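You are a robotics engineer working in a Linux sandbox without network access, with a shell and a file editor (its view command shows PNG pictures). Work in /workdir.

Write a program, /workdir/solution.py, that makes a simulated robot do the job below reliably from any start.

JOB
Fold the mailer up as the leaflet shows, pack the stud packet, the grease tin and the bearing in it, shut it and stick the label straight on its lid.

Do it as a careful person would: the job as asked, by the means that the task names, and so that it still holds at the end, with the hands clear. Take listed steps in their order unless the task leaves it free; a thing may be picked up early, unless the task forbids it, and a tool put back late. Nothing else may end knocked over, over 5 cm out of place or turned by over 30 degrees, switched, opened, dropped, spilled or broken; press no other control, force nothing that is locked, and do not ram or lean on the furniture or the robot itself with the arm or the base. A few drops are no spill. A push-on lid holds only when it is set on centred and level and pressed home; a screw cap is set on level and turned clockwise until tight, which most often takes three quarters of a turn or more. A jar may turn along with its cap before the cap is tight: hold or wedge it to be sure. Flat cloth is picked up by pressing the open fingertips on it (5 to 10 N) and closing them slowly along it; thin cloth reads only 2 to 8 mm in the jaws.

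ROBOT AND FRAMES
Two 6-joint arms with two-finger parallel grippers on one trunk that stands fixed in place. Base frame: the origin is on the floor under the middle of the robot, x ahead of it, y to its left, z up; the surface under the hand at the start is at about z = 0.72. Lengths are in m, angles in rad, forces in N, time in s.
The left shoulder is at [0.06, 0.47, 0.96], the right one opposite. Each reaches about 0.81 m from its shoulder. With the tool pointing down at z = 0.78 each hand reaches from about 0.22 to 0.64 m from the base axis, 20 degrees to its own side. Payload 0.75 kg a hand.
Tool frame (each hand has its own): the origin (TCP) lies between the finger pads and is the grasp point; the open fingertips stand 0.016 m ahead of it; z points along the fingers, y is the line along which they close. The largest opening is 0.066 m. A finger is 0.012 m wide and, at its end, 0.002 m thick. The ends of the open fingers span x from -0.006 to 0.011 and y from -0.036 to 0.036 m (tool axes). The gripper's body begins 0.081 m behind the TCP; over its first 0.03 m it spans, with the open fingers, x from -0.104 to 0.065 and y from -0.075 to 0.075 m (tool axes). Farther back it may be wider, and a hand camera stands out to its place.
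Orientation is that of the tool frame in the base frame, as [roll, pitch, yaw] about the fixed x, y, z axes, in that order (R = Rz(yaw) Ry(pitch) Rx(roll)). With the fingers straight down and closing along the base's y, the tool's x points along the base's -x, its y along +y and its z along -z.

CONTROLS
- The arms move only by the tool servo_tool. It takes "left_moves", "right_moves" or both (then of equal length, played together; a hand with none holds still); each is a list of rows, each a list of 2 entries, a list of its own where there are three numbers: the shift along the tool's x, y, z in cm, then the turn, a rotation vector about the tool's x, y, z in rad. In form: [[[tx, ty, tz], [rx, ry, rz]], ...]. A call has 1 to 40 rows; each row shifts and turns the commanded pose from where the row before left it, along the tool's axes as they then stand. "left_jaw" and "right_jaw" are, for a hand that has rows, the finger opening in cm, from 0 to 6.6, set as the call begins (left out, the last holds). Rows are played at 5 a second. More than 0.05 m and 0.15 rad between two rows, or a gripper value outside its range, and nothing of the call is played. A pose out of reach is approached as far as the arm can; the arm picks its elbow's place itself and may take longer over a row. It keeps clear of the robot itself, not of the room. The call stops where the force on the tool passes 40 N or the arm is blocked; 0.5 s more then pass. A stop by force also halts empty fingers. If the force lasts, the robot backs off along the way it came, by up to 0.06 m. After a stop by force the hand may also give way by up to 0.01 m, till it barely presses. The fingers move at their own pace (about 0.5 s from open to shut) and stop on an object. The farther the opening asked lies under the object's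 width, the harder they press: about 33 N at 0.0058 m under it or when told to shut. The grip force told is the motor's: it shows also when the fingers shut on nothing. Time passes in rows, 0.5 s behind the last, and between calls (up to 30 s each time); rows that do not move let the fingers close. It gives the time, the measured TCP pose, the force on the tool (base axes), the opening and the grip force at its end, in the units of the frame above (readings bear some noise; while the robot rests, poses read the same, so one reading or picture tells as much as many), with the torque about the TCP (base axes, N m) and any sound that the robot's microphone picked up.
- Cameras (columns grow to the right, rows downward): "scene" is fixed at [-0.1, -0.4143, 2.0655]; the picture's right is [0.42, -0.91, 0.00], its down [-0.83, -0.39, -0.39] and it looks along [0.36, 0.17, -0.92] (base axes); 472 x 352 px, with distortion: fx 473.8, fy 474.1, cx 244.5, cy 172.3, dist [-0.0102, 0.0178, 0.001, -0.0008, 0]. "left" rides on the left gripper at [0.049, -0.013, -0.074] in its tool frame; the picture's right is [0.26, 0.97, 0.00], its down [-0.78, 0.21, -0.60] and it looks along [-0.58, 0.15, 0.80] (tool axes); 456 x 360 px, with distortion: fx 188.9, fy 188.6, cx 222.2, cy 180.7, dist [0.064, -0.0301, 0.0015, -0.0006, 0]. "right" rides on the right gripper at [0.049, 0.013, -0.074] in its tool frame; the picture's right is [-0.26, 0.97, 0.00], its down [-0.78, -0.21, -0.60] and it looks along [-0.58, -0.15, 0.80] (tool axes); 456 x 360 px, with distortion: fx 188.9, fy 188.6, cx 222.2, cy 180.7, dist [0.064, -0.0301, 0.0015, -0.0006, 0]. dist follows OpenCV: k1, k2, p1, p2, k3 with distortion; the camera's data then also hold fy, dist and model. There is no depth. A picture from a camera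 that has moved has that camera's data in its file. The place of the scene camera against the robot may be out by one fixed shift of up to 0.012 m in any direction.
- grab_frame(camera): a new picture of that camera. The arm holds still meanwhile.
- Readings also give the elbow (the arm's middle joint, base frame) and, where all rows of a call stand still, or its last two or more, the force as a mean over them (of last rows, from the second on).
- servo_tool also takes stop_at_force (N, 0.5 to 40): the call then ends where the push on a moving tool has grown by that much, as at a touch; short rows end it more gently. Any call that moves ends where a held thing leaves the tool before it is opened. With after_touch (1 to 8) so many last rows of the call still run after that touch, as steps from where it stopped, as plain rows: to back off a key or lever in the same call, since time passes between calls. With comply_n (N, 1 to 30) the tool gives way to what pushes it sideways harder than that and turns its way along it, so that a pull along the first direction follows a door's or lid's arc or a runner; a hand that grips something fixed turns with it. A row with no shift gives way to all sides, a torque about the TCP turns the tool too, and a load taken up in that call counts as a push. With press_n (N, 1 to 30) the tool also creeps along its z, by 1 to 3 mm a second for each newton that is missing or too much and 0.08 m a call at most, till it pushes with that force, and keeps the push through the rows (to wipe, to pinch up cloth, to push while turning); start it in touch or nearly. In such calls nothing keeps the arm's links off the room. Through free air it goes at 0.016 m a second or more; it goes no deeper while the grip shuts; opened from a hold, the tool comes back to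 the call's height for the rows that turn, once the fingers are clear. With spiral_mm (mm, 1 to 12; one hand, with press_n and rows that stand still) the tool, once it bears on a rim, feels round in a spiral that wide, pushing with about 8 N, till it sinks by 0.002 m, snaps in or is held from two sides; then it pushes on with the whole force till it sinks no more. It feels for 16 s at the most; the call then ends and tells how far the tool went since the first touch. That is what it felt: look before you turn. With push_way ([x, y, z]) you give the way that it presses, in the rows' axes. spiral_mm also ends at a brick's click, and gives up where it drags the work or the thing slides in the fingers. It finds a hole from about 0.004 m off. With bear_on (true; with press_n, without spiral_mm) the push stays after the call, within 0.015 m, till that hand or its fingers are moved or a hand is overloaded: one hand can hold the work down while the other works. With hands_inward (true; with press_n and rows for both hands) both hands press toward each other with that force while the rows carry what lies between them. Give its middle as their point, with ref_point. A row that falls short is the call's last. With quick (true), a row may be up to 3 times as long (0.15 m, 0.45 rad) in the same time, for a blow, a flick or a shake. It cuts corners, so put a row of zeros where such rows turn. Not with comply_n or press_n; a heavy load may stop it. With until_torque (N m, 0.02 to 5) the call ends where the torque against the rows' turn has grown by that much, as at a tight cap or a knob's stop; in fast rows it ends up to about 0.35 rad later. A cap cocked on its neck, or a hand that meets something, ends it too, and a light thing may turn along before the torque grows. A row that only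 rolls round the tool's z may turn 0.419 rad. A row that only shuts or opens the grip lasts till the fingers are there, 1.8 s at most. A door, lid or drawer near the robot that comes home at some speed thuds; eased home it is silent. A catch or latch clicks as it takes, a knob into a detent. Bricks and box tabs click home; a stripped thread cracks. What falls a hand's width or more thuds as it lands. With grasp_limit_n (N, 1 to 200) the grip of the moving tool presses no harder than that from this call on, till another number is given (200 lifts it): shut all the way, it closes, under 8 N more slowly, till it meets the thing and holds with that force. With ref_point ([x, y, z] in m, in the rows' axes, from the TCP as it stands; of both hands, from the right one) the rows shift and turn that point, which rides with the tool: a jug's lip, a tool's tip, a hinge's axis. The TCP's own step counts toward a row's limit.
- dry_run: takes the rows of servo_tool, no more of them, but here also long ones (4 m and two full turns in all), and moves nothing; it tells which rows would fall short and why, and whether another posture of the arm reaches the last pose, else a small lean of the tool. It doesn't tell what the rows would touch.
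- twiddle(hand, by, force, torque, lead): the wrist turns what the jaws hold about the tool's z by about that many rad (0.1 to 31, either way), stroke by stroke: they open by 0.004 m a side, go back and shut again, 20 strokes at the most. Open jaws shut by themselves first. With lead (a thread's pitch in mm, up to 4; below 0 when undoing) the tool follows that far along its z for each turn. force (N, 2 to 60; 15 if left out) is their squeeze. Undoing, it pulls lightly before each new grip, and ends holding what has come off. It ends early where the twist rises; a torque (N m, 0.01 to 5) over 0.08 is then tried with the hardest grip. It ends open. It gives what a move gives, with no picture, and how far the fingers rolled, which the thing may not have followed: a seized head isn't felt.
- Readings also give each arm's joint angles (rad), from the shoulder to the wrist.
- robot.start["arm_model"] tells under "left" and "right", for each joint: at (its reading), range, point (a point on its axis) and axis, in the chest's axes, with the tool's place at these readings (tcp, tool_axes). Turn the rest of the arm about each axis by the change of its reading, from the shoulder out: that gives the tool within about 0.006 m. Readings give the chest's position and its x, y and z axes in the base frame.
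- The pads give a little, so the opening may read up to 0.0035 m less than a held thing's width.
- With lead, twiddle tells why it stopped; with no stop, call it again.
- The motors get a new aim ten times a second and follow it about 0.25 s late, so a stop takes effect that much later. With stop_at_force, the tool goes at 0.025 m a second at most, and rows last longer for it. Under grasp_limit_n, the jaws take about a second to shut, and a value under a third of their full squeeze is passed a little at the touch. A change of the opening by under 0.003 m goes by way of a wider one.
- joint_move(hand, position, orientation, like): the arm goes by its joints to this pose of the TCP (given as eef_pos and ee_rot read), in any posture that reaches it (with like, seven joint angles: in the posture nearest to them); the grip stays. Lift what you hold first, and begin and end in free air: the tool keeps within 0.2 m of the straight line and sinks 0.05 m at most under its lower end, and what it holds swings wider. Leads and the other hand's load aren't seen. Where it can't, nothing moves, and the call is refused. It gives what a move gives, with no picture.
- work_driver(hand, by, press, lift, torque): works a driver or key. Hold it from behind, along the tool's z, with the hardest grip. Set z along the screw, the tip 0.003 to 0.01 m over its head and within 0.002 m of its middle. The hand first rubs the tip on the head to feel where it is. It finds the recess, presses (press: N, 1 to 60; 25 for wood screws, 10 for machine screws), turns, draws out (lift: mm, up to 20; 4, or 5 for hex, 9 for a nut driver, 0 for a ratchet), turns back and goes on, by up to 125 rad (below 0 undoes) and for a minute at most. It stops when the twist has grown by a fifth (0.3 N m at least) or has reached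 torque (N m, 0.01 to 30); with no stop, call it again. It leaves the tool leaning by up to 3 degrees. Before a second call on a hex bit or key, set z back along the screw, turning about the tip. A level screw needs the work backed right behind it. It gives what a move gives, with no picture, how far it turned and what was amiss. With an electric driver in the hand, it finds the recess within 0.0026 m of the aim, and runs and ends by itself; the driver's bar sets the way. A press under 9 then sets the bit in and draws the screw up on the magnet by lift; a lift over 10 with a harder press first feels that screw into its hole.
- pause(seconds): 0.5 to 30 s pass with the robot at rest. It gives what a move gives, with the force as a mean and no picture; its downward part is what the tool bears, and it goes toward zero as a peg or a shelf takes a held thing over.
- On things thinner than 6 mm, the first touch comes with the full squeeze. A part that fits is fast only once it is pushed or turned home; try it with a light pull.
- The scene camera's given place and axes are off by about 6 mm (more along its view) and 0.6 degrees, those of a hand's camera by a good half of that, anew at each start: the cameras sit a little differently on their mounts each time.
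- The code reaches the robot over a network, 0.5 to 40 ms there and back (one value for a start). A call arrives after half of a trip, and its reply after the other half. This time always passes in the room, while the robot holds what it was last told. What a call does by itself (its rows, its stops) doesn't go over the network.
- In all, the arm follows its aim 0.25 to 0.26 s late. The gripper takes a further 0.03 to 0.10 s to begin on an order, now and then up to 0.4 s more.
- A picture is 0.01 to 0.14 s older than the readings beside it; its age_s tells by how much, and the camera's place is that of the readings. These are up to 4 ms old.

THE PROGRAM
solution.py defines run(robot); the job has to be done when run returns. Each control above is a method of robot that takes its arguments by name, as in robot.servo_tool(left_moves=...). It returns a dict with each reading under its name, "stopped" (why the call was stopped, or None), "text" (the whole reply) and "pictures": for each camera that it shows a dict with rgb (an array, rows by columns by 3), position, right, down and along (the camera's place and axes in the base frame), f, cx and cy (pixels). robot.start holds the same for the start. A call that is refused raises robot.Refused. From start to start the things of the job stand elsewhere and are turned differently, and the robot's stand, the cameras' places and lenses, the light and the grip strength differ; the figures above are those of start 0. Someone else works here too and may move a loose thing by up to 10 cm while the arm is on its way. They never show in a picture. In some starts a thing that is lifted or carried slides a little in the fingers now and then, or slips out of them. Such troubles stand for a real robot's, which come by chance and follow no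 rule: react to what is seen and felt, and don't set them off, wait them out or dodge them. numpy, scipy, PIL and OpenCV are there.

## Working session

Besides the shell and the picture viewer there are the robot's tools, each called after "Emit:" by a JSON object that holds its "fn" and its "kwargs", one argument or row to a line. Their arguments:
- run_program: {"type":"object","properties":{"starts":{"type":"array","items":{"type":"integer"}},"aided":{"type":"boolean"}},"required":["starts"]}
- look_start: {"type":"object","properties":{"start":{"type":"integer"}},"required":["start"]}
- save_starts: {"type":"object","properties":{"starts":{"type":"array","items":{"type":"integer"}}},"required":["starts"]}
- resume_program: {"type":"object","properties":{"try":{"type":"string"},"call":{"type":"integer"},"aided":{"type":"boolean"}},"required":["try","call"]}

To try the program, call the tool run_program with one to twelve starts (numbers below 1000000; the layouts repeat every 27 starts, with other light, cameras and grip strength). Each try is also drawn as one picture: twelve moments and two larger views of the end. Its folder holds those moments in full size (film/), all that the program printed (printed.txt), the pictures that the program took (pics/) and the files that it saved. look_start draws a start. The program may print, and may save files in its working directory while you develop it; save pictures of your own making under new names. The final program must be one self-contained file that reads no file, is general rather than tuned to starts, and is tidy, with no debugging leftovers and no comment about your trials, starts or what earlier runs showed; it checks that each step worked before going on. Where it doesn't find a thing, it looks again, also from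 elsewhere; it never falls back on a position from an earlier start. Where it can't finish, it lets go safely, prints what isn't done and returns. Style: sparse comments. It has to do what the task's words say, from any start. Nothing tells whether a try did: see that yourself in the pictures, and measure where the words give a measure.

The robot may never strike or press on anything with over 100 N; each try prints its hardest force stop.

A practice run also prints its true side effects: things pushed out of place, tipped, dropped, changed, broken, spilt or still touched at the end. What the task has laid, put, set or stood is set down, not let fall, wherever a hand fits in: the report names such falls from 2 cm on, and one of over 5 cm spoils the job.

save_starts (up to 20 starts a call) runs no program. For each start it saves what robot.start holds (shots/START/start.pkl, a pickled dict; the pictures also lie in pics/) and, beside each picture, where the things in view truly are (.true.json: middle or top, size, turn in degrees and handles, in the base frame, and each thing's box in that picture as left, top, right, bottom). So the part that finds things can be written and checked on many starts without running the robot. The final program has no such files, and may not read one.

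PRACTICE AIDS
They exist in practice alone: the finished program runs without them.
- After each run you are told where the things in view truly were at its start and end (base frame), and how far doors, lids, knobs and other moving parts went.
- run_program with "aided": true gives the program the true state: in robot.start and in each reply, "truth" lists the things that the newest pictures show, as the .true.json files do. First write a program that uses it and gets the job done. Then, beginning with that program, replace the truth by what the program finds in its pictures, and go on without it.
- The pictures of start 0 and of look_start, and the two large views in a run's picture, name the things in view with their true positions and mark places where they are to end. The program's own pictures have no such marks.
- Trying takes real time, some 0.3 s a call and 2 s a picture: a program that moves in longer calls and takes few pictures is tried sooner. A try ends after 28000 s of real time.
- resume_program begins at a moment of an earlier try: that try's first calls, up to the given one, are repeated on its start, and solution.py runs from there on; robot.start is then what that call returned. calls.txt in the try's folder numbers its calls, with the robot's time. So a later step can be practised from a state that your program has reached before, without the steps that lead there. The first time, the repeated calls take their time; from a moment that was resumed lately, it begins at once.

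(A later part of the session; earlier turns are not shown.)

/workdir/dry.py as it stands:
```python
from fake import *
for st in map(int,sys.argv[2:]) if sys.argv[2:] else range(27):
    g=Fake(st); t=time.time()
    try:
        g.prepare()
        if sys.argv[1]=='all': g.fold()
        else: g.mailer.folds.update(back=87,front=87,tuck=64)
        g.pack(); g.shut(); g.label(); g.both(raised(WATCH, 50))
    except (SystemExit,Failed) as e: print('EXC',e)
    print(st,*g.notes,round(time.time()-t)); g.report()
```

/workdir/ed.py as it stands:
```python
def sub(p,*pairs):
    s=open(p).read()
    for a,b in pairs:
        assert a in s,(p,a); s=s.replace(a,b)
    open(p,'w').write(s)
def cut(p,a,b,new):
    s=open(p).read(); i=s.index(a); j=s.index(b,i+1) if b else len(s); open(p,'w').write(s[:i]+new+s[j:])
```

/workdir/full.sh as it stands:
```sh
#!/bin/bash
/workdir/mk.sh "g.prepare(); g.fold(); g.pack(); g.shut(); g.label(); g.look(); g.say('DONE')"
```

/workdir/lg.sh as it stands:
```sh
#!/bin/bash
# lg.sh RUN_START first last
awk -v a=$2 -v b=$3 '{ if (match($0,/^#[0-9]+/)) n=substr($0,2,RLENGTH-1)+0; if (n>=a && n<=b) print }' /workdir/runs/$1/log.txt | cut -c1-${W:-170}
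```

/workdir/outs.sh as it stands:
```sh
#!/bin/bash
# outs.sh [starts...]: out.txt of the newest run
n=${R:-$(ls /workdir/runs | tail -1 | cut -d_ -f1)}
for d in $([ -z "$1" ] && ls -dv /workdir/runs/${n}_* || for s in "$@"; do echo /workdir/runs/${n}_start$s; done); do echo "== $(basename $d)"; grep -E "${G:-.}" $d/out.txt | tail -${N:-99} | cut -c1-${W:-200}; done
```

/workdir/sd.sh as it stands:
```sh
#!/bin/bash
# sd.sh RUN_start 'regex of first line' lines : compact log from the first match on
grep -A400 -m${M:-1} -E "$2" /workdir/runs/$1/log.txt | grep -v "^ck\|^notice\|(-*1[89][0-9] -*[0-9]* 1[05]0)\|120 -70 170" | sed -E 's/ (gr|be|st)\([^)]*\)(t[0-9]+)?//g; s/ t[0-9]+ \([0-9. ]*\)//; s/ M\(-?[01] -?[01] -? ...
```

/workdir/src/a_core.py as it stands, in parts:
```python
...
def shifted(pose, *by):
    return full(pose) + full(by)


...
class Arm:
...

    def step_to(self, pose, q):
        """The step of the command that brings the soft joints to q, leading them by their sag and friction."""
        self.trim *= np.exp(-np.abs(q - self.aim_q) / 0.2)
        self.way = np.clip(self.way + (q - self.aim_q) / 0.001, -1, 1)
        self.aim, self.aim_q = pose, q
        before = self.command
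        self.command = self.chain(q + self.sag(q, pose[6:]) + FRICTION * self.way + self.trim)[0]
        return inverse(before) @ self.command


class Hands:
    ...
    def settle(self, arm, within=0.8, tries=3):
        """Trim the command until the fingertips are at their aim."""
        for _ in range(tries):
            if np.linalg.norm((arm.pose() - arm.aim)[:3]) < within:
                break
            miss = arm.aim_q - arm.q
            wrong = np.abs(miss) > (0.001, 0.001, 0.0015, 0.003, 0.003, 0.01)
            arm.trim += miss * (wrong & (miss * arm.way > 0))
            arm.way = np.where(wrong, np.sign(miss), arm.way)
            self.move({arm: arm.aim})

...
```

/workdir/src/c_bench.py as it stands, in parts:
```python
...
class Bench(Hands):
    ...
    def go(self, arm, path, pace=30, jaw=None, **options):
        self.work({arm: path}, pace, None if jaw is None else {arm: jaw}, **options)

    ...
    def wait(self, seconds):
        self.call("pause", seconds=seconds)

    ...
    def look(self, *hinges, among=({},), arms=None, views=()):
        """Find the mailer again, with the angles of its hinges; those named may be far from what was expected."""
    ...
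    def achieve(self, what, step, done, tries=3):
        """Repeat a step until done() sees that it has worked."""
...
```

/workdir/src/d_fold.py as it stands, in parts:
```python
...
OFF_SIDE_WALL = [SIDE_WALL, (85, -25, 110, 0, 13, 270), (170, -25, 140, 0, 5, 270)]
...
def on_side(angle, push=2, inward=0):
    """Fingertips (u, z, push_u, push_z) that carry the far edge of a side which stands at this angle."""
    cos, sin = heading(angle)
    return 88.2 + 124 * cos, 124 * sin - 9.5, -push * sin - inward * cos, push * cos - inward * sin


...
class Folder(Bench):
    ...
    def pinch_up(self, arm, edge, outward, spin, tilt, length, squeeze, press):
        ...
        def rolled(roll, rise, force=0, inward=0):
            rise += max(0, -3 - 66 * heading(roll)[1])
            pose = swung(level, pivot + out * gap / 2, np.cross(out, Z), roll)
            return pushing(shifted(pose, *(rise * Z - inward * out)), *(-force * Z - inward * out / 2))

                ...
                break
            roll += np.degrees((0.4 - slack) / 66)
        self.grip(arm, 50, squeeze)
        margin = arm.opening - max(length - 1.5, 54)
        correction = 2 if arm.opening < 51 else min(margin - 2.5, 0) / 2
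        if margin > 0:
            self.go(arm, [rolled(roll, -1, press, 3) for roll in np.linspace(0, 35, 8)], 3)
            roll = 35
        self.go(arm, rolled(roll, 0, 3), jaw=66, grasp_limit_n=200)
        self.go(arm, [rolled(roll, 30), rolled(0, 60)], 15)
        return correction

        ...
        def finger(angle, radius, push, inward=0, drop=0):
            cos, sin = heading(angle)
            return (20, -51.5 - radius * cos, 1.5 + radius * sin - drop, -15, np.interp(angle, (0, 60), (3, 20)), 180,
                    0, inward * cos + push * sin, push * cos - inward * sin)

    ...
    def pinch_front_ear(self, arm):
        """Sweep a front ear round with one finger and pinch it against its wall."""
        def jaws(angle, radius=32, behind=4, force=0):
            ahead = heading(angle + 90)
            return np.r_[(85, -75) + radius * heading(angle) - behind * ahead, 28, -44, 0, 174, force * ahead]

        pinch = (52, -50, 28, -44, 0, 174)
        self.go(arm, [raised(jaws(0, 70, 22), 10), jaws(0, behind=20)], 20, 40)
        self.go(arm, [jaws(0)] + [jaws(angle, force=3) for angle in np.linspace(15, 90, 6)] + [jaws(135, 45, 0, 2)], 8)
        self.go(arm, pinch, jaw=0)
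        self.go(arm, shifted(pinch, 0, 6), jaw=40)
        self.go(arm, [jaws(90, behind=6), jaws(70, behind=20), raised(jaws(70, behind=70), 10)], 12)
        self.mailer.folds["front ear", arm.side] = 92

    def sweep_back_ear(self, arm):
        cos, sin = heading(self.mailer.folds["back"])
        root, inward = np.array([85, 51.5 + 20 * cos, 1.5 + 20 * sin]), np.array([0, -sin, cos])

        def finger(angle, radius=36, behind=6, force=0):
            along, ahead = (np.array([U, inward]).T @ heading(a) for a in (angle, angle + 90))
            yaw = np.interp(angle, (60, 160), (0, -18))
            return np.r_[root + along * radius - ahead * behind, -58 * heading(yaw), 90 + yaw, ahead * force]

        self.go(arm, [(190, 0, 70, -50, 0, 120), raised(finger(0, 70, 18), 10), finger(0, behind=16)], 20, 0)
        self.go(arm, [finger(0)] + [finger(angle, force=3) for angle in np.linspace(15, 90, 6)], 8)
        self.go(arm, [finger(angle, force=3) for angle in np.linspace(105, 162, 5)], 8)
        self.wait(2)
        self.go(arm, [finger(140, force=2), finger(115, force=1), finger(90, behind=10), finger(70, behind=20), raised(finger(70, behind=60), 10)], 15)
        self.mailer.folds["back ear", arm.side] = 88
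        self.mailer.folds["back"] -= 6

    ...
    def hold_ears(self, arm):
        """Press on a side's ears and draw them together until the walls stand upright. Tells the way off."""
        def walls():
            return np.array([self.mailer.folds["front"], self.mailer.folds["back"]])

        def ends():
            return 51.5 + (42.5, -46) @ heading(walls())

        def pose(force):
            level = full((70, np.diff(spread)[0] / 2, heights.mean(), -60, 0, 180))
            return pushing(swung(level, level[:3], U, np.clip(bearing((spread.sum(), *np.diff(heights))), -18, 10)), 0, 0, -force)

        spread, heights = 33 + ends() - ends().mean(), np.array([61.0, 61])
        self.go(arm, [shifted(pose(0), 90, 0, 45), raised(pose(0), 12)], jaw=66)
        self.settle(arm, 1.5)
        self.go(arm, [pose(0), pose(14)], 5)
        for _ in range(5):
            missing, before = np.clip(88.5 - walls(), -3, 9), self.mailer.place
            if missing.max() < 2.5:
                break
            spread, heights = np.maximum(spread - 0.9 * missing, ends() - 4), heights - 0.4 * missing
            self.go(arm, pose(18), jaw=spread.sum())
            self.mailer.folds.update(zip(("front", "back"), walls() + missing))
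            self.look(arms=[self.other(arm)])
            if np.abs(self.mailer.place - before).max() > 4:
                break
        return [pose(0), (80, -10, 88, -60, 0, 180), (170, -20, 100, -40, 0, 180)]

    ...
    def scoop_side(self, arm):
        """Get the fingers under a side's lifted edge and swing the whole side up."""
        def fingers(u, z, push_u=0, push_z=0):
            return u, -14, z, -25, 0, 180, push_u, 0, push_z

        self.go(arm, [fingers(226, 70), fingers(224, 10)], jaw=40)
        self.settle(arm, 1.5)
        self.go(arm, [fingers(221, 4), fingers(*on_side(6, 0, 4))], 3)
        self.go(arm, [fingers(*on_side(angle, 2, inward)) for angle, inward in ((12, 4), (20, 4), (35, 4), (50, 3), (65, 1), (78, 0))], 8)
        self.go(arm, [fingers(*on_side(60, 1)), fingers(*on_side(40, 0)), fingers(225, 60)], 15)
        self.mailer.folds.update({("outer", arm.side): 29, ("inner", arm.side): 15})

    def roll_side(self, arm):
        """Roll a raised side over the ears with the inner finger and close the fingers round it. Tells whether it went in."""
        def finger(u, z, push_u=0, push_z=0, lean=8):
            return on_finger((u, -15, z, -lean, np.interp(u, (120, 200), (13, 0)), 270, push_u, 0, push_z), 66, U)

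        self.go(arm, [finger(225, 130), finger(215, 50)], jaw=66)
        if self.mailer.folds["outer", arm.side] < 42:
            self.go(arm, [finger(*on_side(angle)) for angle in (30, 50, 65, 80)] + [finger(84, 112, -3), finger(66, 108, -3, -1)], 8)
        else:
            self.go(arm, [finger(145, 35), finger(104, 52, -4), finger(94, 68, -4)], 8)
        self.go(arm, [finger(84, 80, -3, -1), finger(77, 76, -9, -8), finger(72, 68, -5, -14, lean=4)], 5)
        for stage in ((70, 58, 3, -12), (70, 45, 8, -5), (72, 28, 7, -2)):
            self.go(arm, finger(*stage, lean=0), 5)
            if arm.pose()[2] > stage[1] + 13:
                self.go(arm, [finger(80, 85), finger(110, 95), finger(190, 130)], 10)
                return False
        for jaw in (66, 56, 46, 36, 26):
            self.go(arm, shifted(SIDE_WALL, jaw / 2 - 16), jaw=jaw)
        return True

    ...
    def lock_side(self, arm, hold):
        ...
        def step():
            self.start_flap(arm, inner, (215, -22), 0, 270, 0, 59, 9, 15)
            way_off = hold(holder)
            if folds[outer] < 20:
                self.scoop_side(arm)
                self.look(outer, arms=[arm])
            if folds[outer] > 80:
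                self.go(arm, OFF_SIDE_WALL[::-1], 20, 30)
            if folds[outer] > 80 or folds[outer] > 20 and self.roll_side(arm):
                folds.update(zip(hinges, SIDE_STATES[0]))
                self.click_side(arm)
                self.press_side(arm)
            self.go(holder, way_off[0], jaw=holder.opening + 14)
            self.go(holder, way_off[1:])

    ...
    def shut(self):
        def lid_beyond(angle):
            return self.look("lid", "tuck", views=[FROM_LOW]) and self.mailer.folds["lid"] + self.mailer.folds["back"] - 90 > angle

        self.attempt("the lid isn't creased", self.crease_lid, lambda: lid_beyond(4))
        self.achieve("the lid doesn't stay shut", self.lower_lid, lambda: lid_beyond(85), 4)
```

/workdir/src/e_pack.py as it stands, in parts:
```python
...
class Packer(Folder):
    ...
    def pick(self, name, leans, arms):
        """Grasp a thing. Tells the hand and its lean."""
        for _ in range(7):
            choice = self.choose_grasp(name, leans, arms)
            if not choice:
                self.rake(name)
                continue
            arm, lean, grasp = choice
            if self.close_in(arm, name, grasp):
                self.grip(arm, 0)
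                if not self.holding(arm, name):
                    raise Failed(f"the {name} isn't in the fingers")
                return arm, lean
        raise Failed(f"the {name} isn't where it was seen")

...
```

```bash
cd /workdir; R=073 ./outs.sh 1 | sed -n '8,30p' | cut -c1-150; W=150 ./sd.sh 073_start1 'L\(-70 ' 22;  W=150 ./sd.sh 073_start3 'L\(-70 ' 26
```

```text
look#105 t156 (0.92) (407 20 -182) e(3 0 -1)
look#117 t173 (0.32 0.94) (411 27 -165) e(2 -1 -1)
look#129 t190 (0.17 0.91) (406 24 -148) e(3 -1 -1)
look#137 t205 (0.91) (392 16 -126) e(2 -1 -1)
look#149 t221 (0.10 0.96) (385 27 -115) e(3 0 -1)
look#157 t236 (0.97) (379 30 -95) e(4 -1 -1)
look#165 t249 (0.98) (383 27 -93) e(3 0 -1)
cal (377.0 28.3 -92.7) gauge (-5.0 -8.7)
look#212 t317 (0.95) (377 29 -93) e(0 0 -2) fw 11?
look#225 t351 (0.93) (376 28 -93) e(0 0 -1) fw 84?
look#234 t366 (0.91) (336 62 -90) e(2 1 -1)
look#249 t391 (0.92) (336 60 -90) e(1 1 -1) llw 13?
look#271 t474 (0.89) (334 58 -89) e(2 1 -1) bw 73? llw 2
look#280 t489 (0.93) (382 24 -90) e(0 0 -1)
look#298 t531 (0.94) (382 26 -90) e(0 0 -1) bw 64? rfe 90 rbe 88/98
look#316 t573 (0.94) (381 23 -90) e(0 0 -1) rbe 88/96 lfe 88/94 lbe 102?
look#331 t599 (0.97) (379 24 -89) e(1 0 -1) rbe 88/95 riw 12 lbe 91/99
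look#340 t610 (0.95) (379 25 -90) e(1 0 -2) bw 69 rbe 95?
look#344 t613 (0.94) (385 26 -91) e(1 1 -2) bw 93 llw -2
look#354 t630 (0.89) (385 28 -92) e(0 1 -1) row 23?
look#393 t685 (0.74) (391 42 -109) e(0 -1 -1) fw 70? bw 76? rbe 88/96 row 99? rwt 3/87 riw 88/93 lfe 68/92 lbe 91/98 llw 2
look#401 t695 (0.94) (391 42 -109) e(0 -1 -1) rbe 88/95 row 15/10 rwt 3/33 riw 88/64 lfe 68/89 lbe 95?
look#410 t708 (0.95) (375 27 -90) e(1 0 -2) fw 85? rbe 88/95 rwt 3/33 riw 88/64 lfe 68/88 lbe 91/94
#332 L(-70 9 73) e(1 -2 2) F(-2 -2 3) 
#333 L(-70 9 73) e(2 -1 -1) F(-1 -3 2) 
#334 L(-70 9 73) e(2 1 0) F(1 0 -2) 
#335 L(-70 9 73) e(0 1 1) F(3 4 -4) 
#336 L(-70 9 61) e(-2 3 3) F(-2 -2 15)t1 
#337 L(-70 8 58) e(-2 5 6) F(-2 -2 21) o53 bw=68 
look#340 (379 25 -90) e(1 0 -2) bw 69 rbe 95?
#341 L(-70 6 55) e(0 -5 2) F(-4 -7 20) o39 M(-1 5 1) bw=93 lbe=96 llw=-2 
look#344 (385 26 -91) e(1 1 -2) bw 93 llw -2
#345 R(224 -14 10) e(0 2 0) F(2 -3 2) o40 M(1 -1 2) 
#346 R(224 -14 10) e(-1 1 -1) F(-2 3 -4) o40 M(1 -1 2) 
#347 R(224 -14 10) e(-1 1 0) F(-3 3 -4) o40 M(1 -1 2) 
#348 R(224 -14 10) e(0 -1 0) F(-2 3 -3) o40 M(1 -1 2) 
#349 R(212 -14 3) e(6 -1 -2) F(11 -7 7) o39 M(1 0 2) 
#350 R(114 -14 112) e(13 9 -4) F(12 -4 1) o40t4 low=4 riw=29 row=50 rwt=11 
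#351 R(225 -14 60) e(-1 3 -1) F(-2 5 -2) o40t1 lbe=97 low=2 riw=15 rwt=1 
look#354 (385 28 -92) e(0 1 -1) row 23?
#355 R(248 -15 45) e(-1 1 -3) F(0 1 1) 
#356 R(99 -14 103) e(19 8 -1) F(26 -10 11) o62 M(-44 20 -5) lbe=118 llw=6 riw=30 rwt=10 
#357 R(105 -15 66) e(2 -11 -15) F(6 -3 2) M(-41 11 -9) lbe=120 low=0 riw=107 row=24 rwt=13 
#358 R(103 -15 58) e(11 -6 -17) F(5 -4 3) M(-41 11 -9) riw=120 row=13 rwt=11 
#359 R(103 -15 45) e(12 0 -11) F(0 -1 3) M(-41 11 -9) riw=130 row=10 rwt=10 
#284 L(-70 9 73) e(2 -1 0) F(-2 -3 2) 
#285 L(-70 9 73) e(2 0 0) F(2 1 1) 
#286 L(-70 9 73) e(1 -1 0) F(1 1 0) 
#287 L(-70 9 61) e(2 2 2) F(0 -3 17)t1 lbe=96 
#288 L(-70 8 58) e(3 0 4) F(-3 -6 22) o52 bw=72 
look#291 (379 24 -90) e(0 1 0) bw 73 rbe 93? lbe 99
#292 L(-70 7 55) e(5 -7 1) F(-2 -7 22) o38 M(0 4 -1) bw=93 lbe=101 llw=-2 
look#295 (383 26 -92) e(0 2 -1) bw 93
#296 L(-70 10 54) e(8 -9 2) F(0 -6 20) o36 M(2 0 1) bw=87 fw=86 lbe=104 
look#299 (384 26 -92) e(0 1 -1) fw 86 bw 87
#300 R(224 -14 10) e(0 -1 -1) F(2 -3 2) o40 
#301 R(224 -14 10) e(-2 0 -1) F(-1 1 -1) o40 
#302 R(224 -14 10) e(0 0 1) F(-1 -1 -4) o40 
#303 R(212 -14 3) e(6 1 -1) F(12 -6 3) o40 riw=11 
#304 R(114 -14 112) e(-1 -3 2) F(4 -3 0) o40 lbe=106 lfe=88 riw=28 rwt=10 
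#305 R(225 -14 60) e(0 0 0) F(-3 5 -1) o40 riw=15 rwt=1 
look#308 (386 26 -92) e(1 1 -1) row 28?
#309 R(248 -15 45) e(0 -2 0) F(0 1 1) 
#310 R(99 -14 103) e(-2 -4 1) F(5 -2 1) riw=25 row=90 rwt=8 
#311 R(105 -15 66) e(2 -3 -8) F(3 1 5) rbe=89 riw=28 row=88 rwt=89 
#312 R(103 -15 58) e(2 -6 -8) F(-1 -1 7) riw=46 rwt=98 
#313 R(103 -15 45) e(3 -4 -4) F(-4 0 6) riw=63 
#314 R(105 -15 28) e(-2 -2 4) F(-6 0 8) 
#315 R(101 -15 28) e(-2 -2 3) F(3 -3 3) riw=59 
#316 R(96 -15 28) e(-2 -2 3) F(4 -3 2) o56 
#317 R(91 -15 28) e(-2 -3 3) F(4 -3 4) o46 
```

```bash
cd /workdir && python3 - <<'E'
import glob,re
for f in sorted(glob.glob('runs/0[67]*/log.txt')):
    S={}
    for l in open(f):
        if l.startswith('look'): continue
        m=re.search(r'^#(\d+) R\(114 -?\d+ 112\) (e\([^)]*\))',l)
        if m: print(f[5:-8],m[1],m[2],*[f'{k}={S.get(k)}' for k in ('fw','bw','rfe','rbe')]); break
        S.update(re.findall(r'(\w+)=(-?\d+)',l))
E
```

```text
063_start1 359 e(-3 -1 1) fw=93 bw=86 rfe=88 rbe=84
063_start14 263 e(0 -2 3) fw=82 bw=87 rfe=88 rbe=86
063_start18 325 e(0 -3 2) fw=90 bw=90 rfe=86 rbe=83
063_start20 277 e(-3 -2 1) fw=90 bw=88 rfe=88 rbe=88
063_start21 267 e(-1 0 2) fw=93 bw=84 rfe=87 rbe=86
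063_start24 407 e(-3 0 1) fw=85 bw=93 rfe=87 rbe=85
063_start25 293 e(-1 -2 0) fw=82 bw=85 rfe=89 rbe=87
063_start7 269 e(-4 0 3) fw=86 bw=83 rfe=89 rbe=83
063_start8 280 e(-2 -2 1) fw=84 bw=86 rfe=90 rbe=85
067_start7 275 e(-4 0 1) fw=85 bw=88 rfe=89 rbe=83
072_start1 359 e(10 8 -4) fw=80 bw=92 rfe=87 rbe=87
072_start14 316 e(14 7 -4) fw=79 bw=92 rfe=88 rbe=87
072_start18 295 e(-2 -1 3) fw=87 bw=87 rfe=87 rbe=87
072_start20 308 e(17 10 -2) fw=81 bw=93 rfe=87 rbe=88
072_start21 297 e(-2 -2 2) fw=89 bw=84 rfe=87 rbe=86
072_start24 296 e(0 0 1) fw=88 bw=86 rfe=87 rbe=85
072_start3 304 e(0 -3 2) fw=87 bw=87 rfe=88 rbe=85
072_start8 325 e(-1 -2 -1) fw=91 bw=83 rfe=83 rbe=86
073_start1 350 e(13 9 -4) fw=81 bw=93 rfe=90 rbe=88
073_start14 296 e(-2 -3 1) fw=86 bw=89 rfe=88 rbe=90
073_start18 296 e(-1 -1 1) fw=86 bw=90 rfe=88 rbe=85
073_start20 321 e(13 11 -3) fw=82 bw=93 rfe=90 rbe=90
073_start24 318 e(-1 -1 3) fw=86 bw=88 rfe=90 rbe=86
073_start3 304 e(-1 -3 2) fw=86 bw=87 rfe=91 rbe=86
```

```bash
cd /workdir && python3 - <<'E'
from ed import *
p='src/d_fold.py'
sub(p,("""        for _ in range(5):
            missing, before = np.clip(88.5 - walls(), -3, 9), self.mailer.place
            if missing.max() < 2.5:
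                break
            spread, heights = np.maximum(spread - 0.9 * missing, ends() - 4), heights - 0.4 * missing
""","""        for _ in range(7):
            missing = np.clip(88 - walls(), -4, 9)
            if np.abs(missing).max() < 2.8:
                break
            spread, heights = np.maximum(spread - 0.9 * missing, ends() - 4), heights - 0.4 * np.minimum(missing, 5)
"""),
("""            if np.abs(self.mailer.place - before).max() > 4:
                break
""",""),
("""        if self.mailer.folds["outer", arm.side] < 42:
            self.go(arm, [finger(*on_side(angle)) for angle in (30, 50, 65, 80)] + [finger(84, 112, -3), finger(66, 108, -3, -1)], 8)
""","""        if self.mailer.folds["outer", arm.side] < 42:
            self.go(arm, [finger(*on_side(angle)) for angle in (30, 50, 65)], 8)
            if arm.lag() > 10:
                self.go(arm, [finger(*on_side(40, 0)), finger(225, 80)], 15)
                return False
            self.go(arm, [finger(*on_side(80)), finger(84, 112, -3), finger(66, 108, -3, -1)], 8)
"""),
("""            if folds[outer] < 20:
                self.scoop_side(arm)
                self.look(outer, arms=[arm])
            if folds[outer] > 80:
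                self.go(arm, OFF_SIDE_WALL[::-1], 20, 30)
            if folds[outer] > 80 or folds[outer] > 20 and self.roll_side(arm):
""","""            if folds[outer] > 80:
                self.go(arm, OFF_SIDE_WALL[::-1], 20, 30)
            if folds[outer] > 80 or (folds[outer] > 20 or self.scoop_side(arm)) and self.roll_side(arm):
"""),
('''swing the whole side up."""''','''swing the whole side up. Tells whether it came freely."""'''),
("""        self.go(arm, [fingers(*on_side(60, 1)), fingers(*on_side(40, 0)), fingers(225, 60)], 15)
        self.mailer.folds.update({("outer", arm.side): 29, ("inner", arm.side): 15})
""","""        free = arm.lag() < 10
        self.go(arm, [fingers(*on_side(60, 1)), fingers(*on_side(40, 0)), fingers(225, 60)], 15)
        self.mailer.folds.update({("outer", arm.side): 29, ("inner", arm.side): 15})
        self.look(("outer", arm.side), arms=[arm])
        return free and self.mailer.folds["outer", arm.side] > 20
"""),
("""        self.go(arm, pinch, jaw=0)
        self.go(arm, shifted(pinch, 0, 6), jaw=40)""","""        self.go(arm, pinch, jaw=0)
        self.wait(1)
        self.go(arm, shifted(pinch, 0, 6), jaw=40)"""),
("""        self.wait(2)
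        self.go(arm, [finger(140""","""        self.wait(6)
        self.go(arm, [finger(140"""))
sub('src/a_core.py',("""    def step_to(""","""    def lag(self):
        return np.linalg.norm((self.pose() - self.aim)[:3])

    def step_to("""),("if np.linalg.norm((arm.pose() - arm.aim)[:3]) < within:","if arm.lag() < within:"))
E
grep -n "def look" -A3 src/c_bench.py; ./lg.sh 073_start20 172 186 | cut -c1-160; grep -B3 -A4 RECOVER runs/073_start20/out.txt | head -12
```

```text
101:    def look(self, *hinges, among=({},), arms=None, views=()):
102-        """Find the mailer again, with the angles of its hinges; those named may be far from what was expected."""
103-        arms, mailer = arms or self.arms, self.mailer
104-        for span, lift in ((16, 0), (120, 0), (120, 70)):
#172 L(-30 -82 11) e(-1 -1 -4) F(4 3 -2) M(0 0 0) 
#173 L(-30 -82 11) e(-2 -1 -3) F(0 0 -3) M(0 0 0) 
#174 L(-30 -82 11) e(0 -1 -1) F(-1 -1 -3) M(0 0 0) 
#175 L(-30 -81 5) e(-1 -1 -1) F(-4 -3 11) M(0 0 0) 
#176 L(-30 -78 4) e(-1 -4 0) F(-4 -5 16) M(0 0 0) 
#177 L(-30 -79 3) e(-1 -3 -1) F(-6 -6 22) M(0 0 0) 
#178 L(-30 -79 3) e(-1 -2 -1) F(-6 -6 22) o63 M(0 1 0) 
#179 L(-30 -72 21) e(-1 -3 -1) F(-4 -6 21) o54 M(0 1 0) fw=11 
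#180 L(-30 -75 22) e(0 0 -1) F(1 0 0) o58 M(1 2 0) 
  !#180 stopped in row 1 (left hand): the force on the tool passed its limit at 40 N (the readings are from after the stop); the commanded pose is now the mea
RECOVER#180 Failed('stopped in row 1 (left hand): the force on the tool passed its limit at 40 N (the readings are from after the stop); the commanded pose is n
#181 L(-30 -75 21) e(0 0 2) F(0 -1 -3) M(2 5 0) 
#182 R(179 104 170) e(2 1 -4) F(5 -6 1) M(2 5 0) 
#183 L(-38 -46 61) e(2 5 8) F(-1 -1 -3) M(2 5 0) 
#184 L(-38 -46 111) e(-4 1 -7) F(1 3 -11) M(2 5 0) 
#185 M(2 5 0) 
#186 R(162 87 214) e(-1 0 -5) F(-1 1 -3) M(2 5 0) 
look#138 t196 (0.96) (386 25 -90) e(1 -1 0)
cal (383.1 24.5 -90.3) gauge (-2.9 -2.5)
  !#180 stopped in row 1 (left hand): the force on the tool passed its limit at 40 N (the readings are from after the stop); the commanded pose is now the mea
RECOVER#180 Failed('stopped in row 1 (left hand): the force on the tool passed its limit at 40 N (the readings are from after the stop); the commanded pose is now ['in_place:102', 'step:148', 'pinch_up:141']
look#192 t267 (0.94) (388 23 -91) e(0 1 -1) fw 9?
look#205 t301 (0.89) (388 23 -91) e(-1 0 0) fw 87?
look#214 t316 (0.90) (336 61 -90) e(0 1 0)
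look#226 t339 (0.88) (337 58 -90) e(0 1 0) llw 14?
```

```bash
cd /workdir && python3 - <<'E'
from ed import *
p='src/d_fold.py'
sub(p,("""        self.go(arm, rolled(roll, 0, 3), jaw=66, grasp_limit_n=200)
""","""        self.go(arm, rolled(roll, 0, 3))
        self.go(arm, rolled(roll, 3), jaw=66, grasp_limit_n=200)
"""),
("""self.achieve("the lid doesn't stay shut", self.lower_lid, lambda: lid_beyond(85), 4)""","""self.achieve("the lid doesn't stay shut", self.lower_lid, lambda: lid_beyond(85), 5)"""))
E
python3 dry.py all 3; ./full.sh
```

```text
3 grl(12 2) >(315 53) bel(0 54) >(380 -140) stl(12 -114) >(250 57) grl(-8 -127) bel(-8 -150) stl(-15 -123) L(30 -32 -21 5 5) 17
('lock_side/click_side', 'left') (58 204 144 26 42 -8 87 21 -1)
('fold_flaps/sweep_wing', 'left') (33 67 57 31 33 -6 90 -3 20)
('fold_flaps/sweep_wing', 'right') (33 67 245 40 39 -6 54 -1 20)
('pack/put_in/bear', 'left') (28 10 44 26 40 -13 56 1 183)
('pack/put_in', 'left') (28 187 191 39 54 -9 71 2 183)
('shut/crease_lid', 'left') (104 22 81 51 81 -7 59 -7 83)
('shut/lower_lid', 'left') (100 49 75 29 15 -16 74 -11 56)
time 939.5 calls 390 pics 94
```

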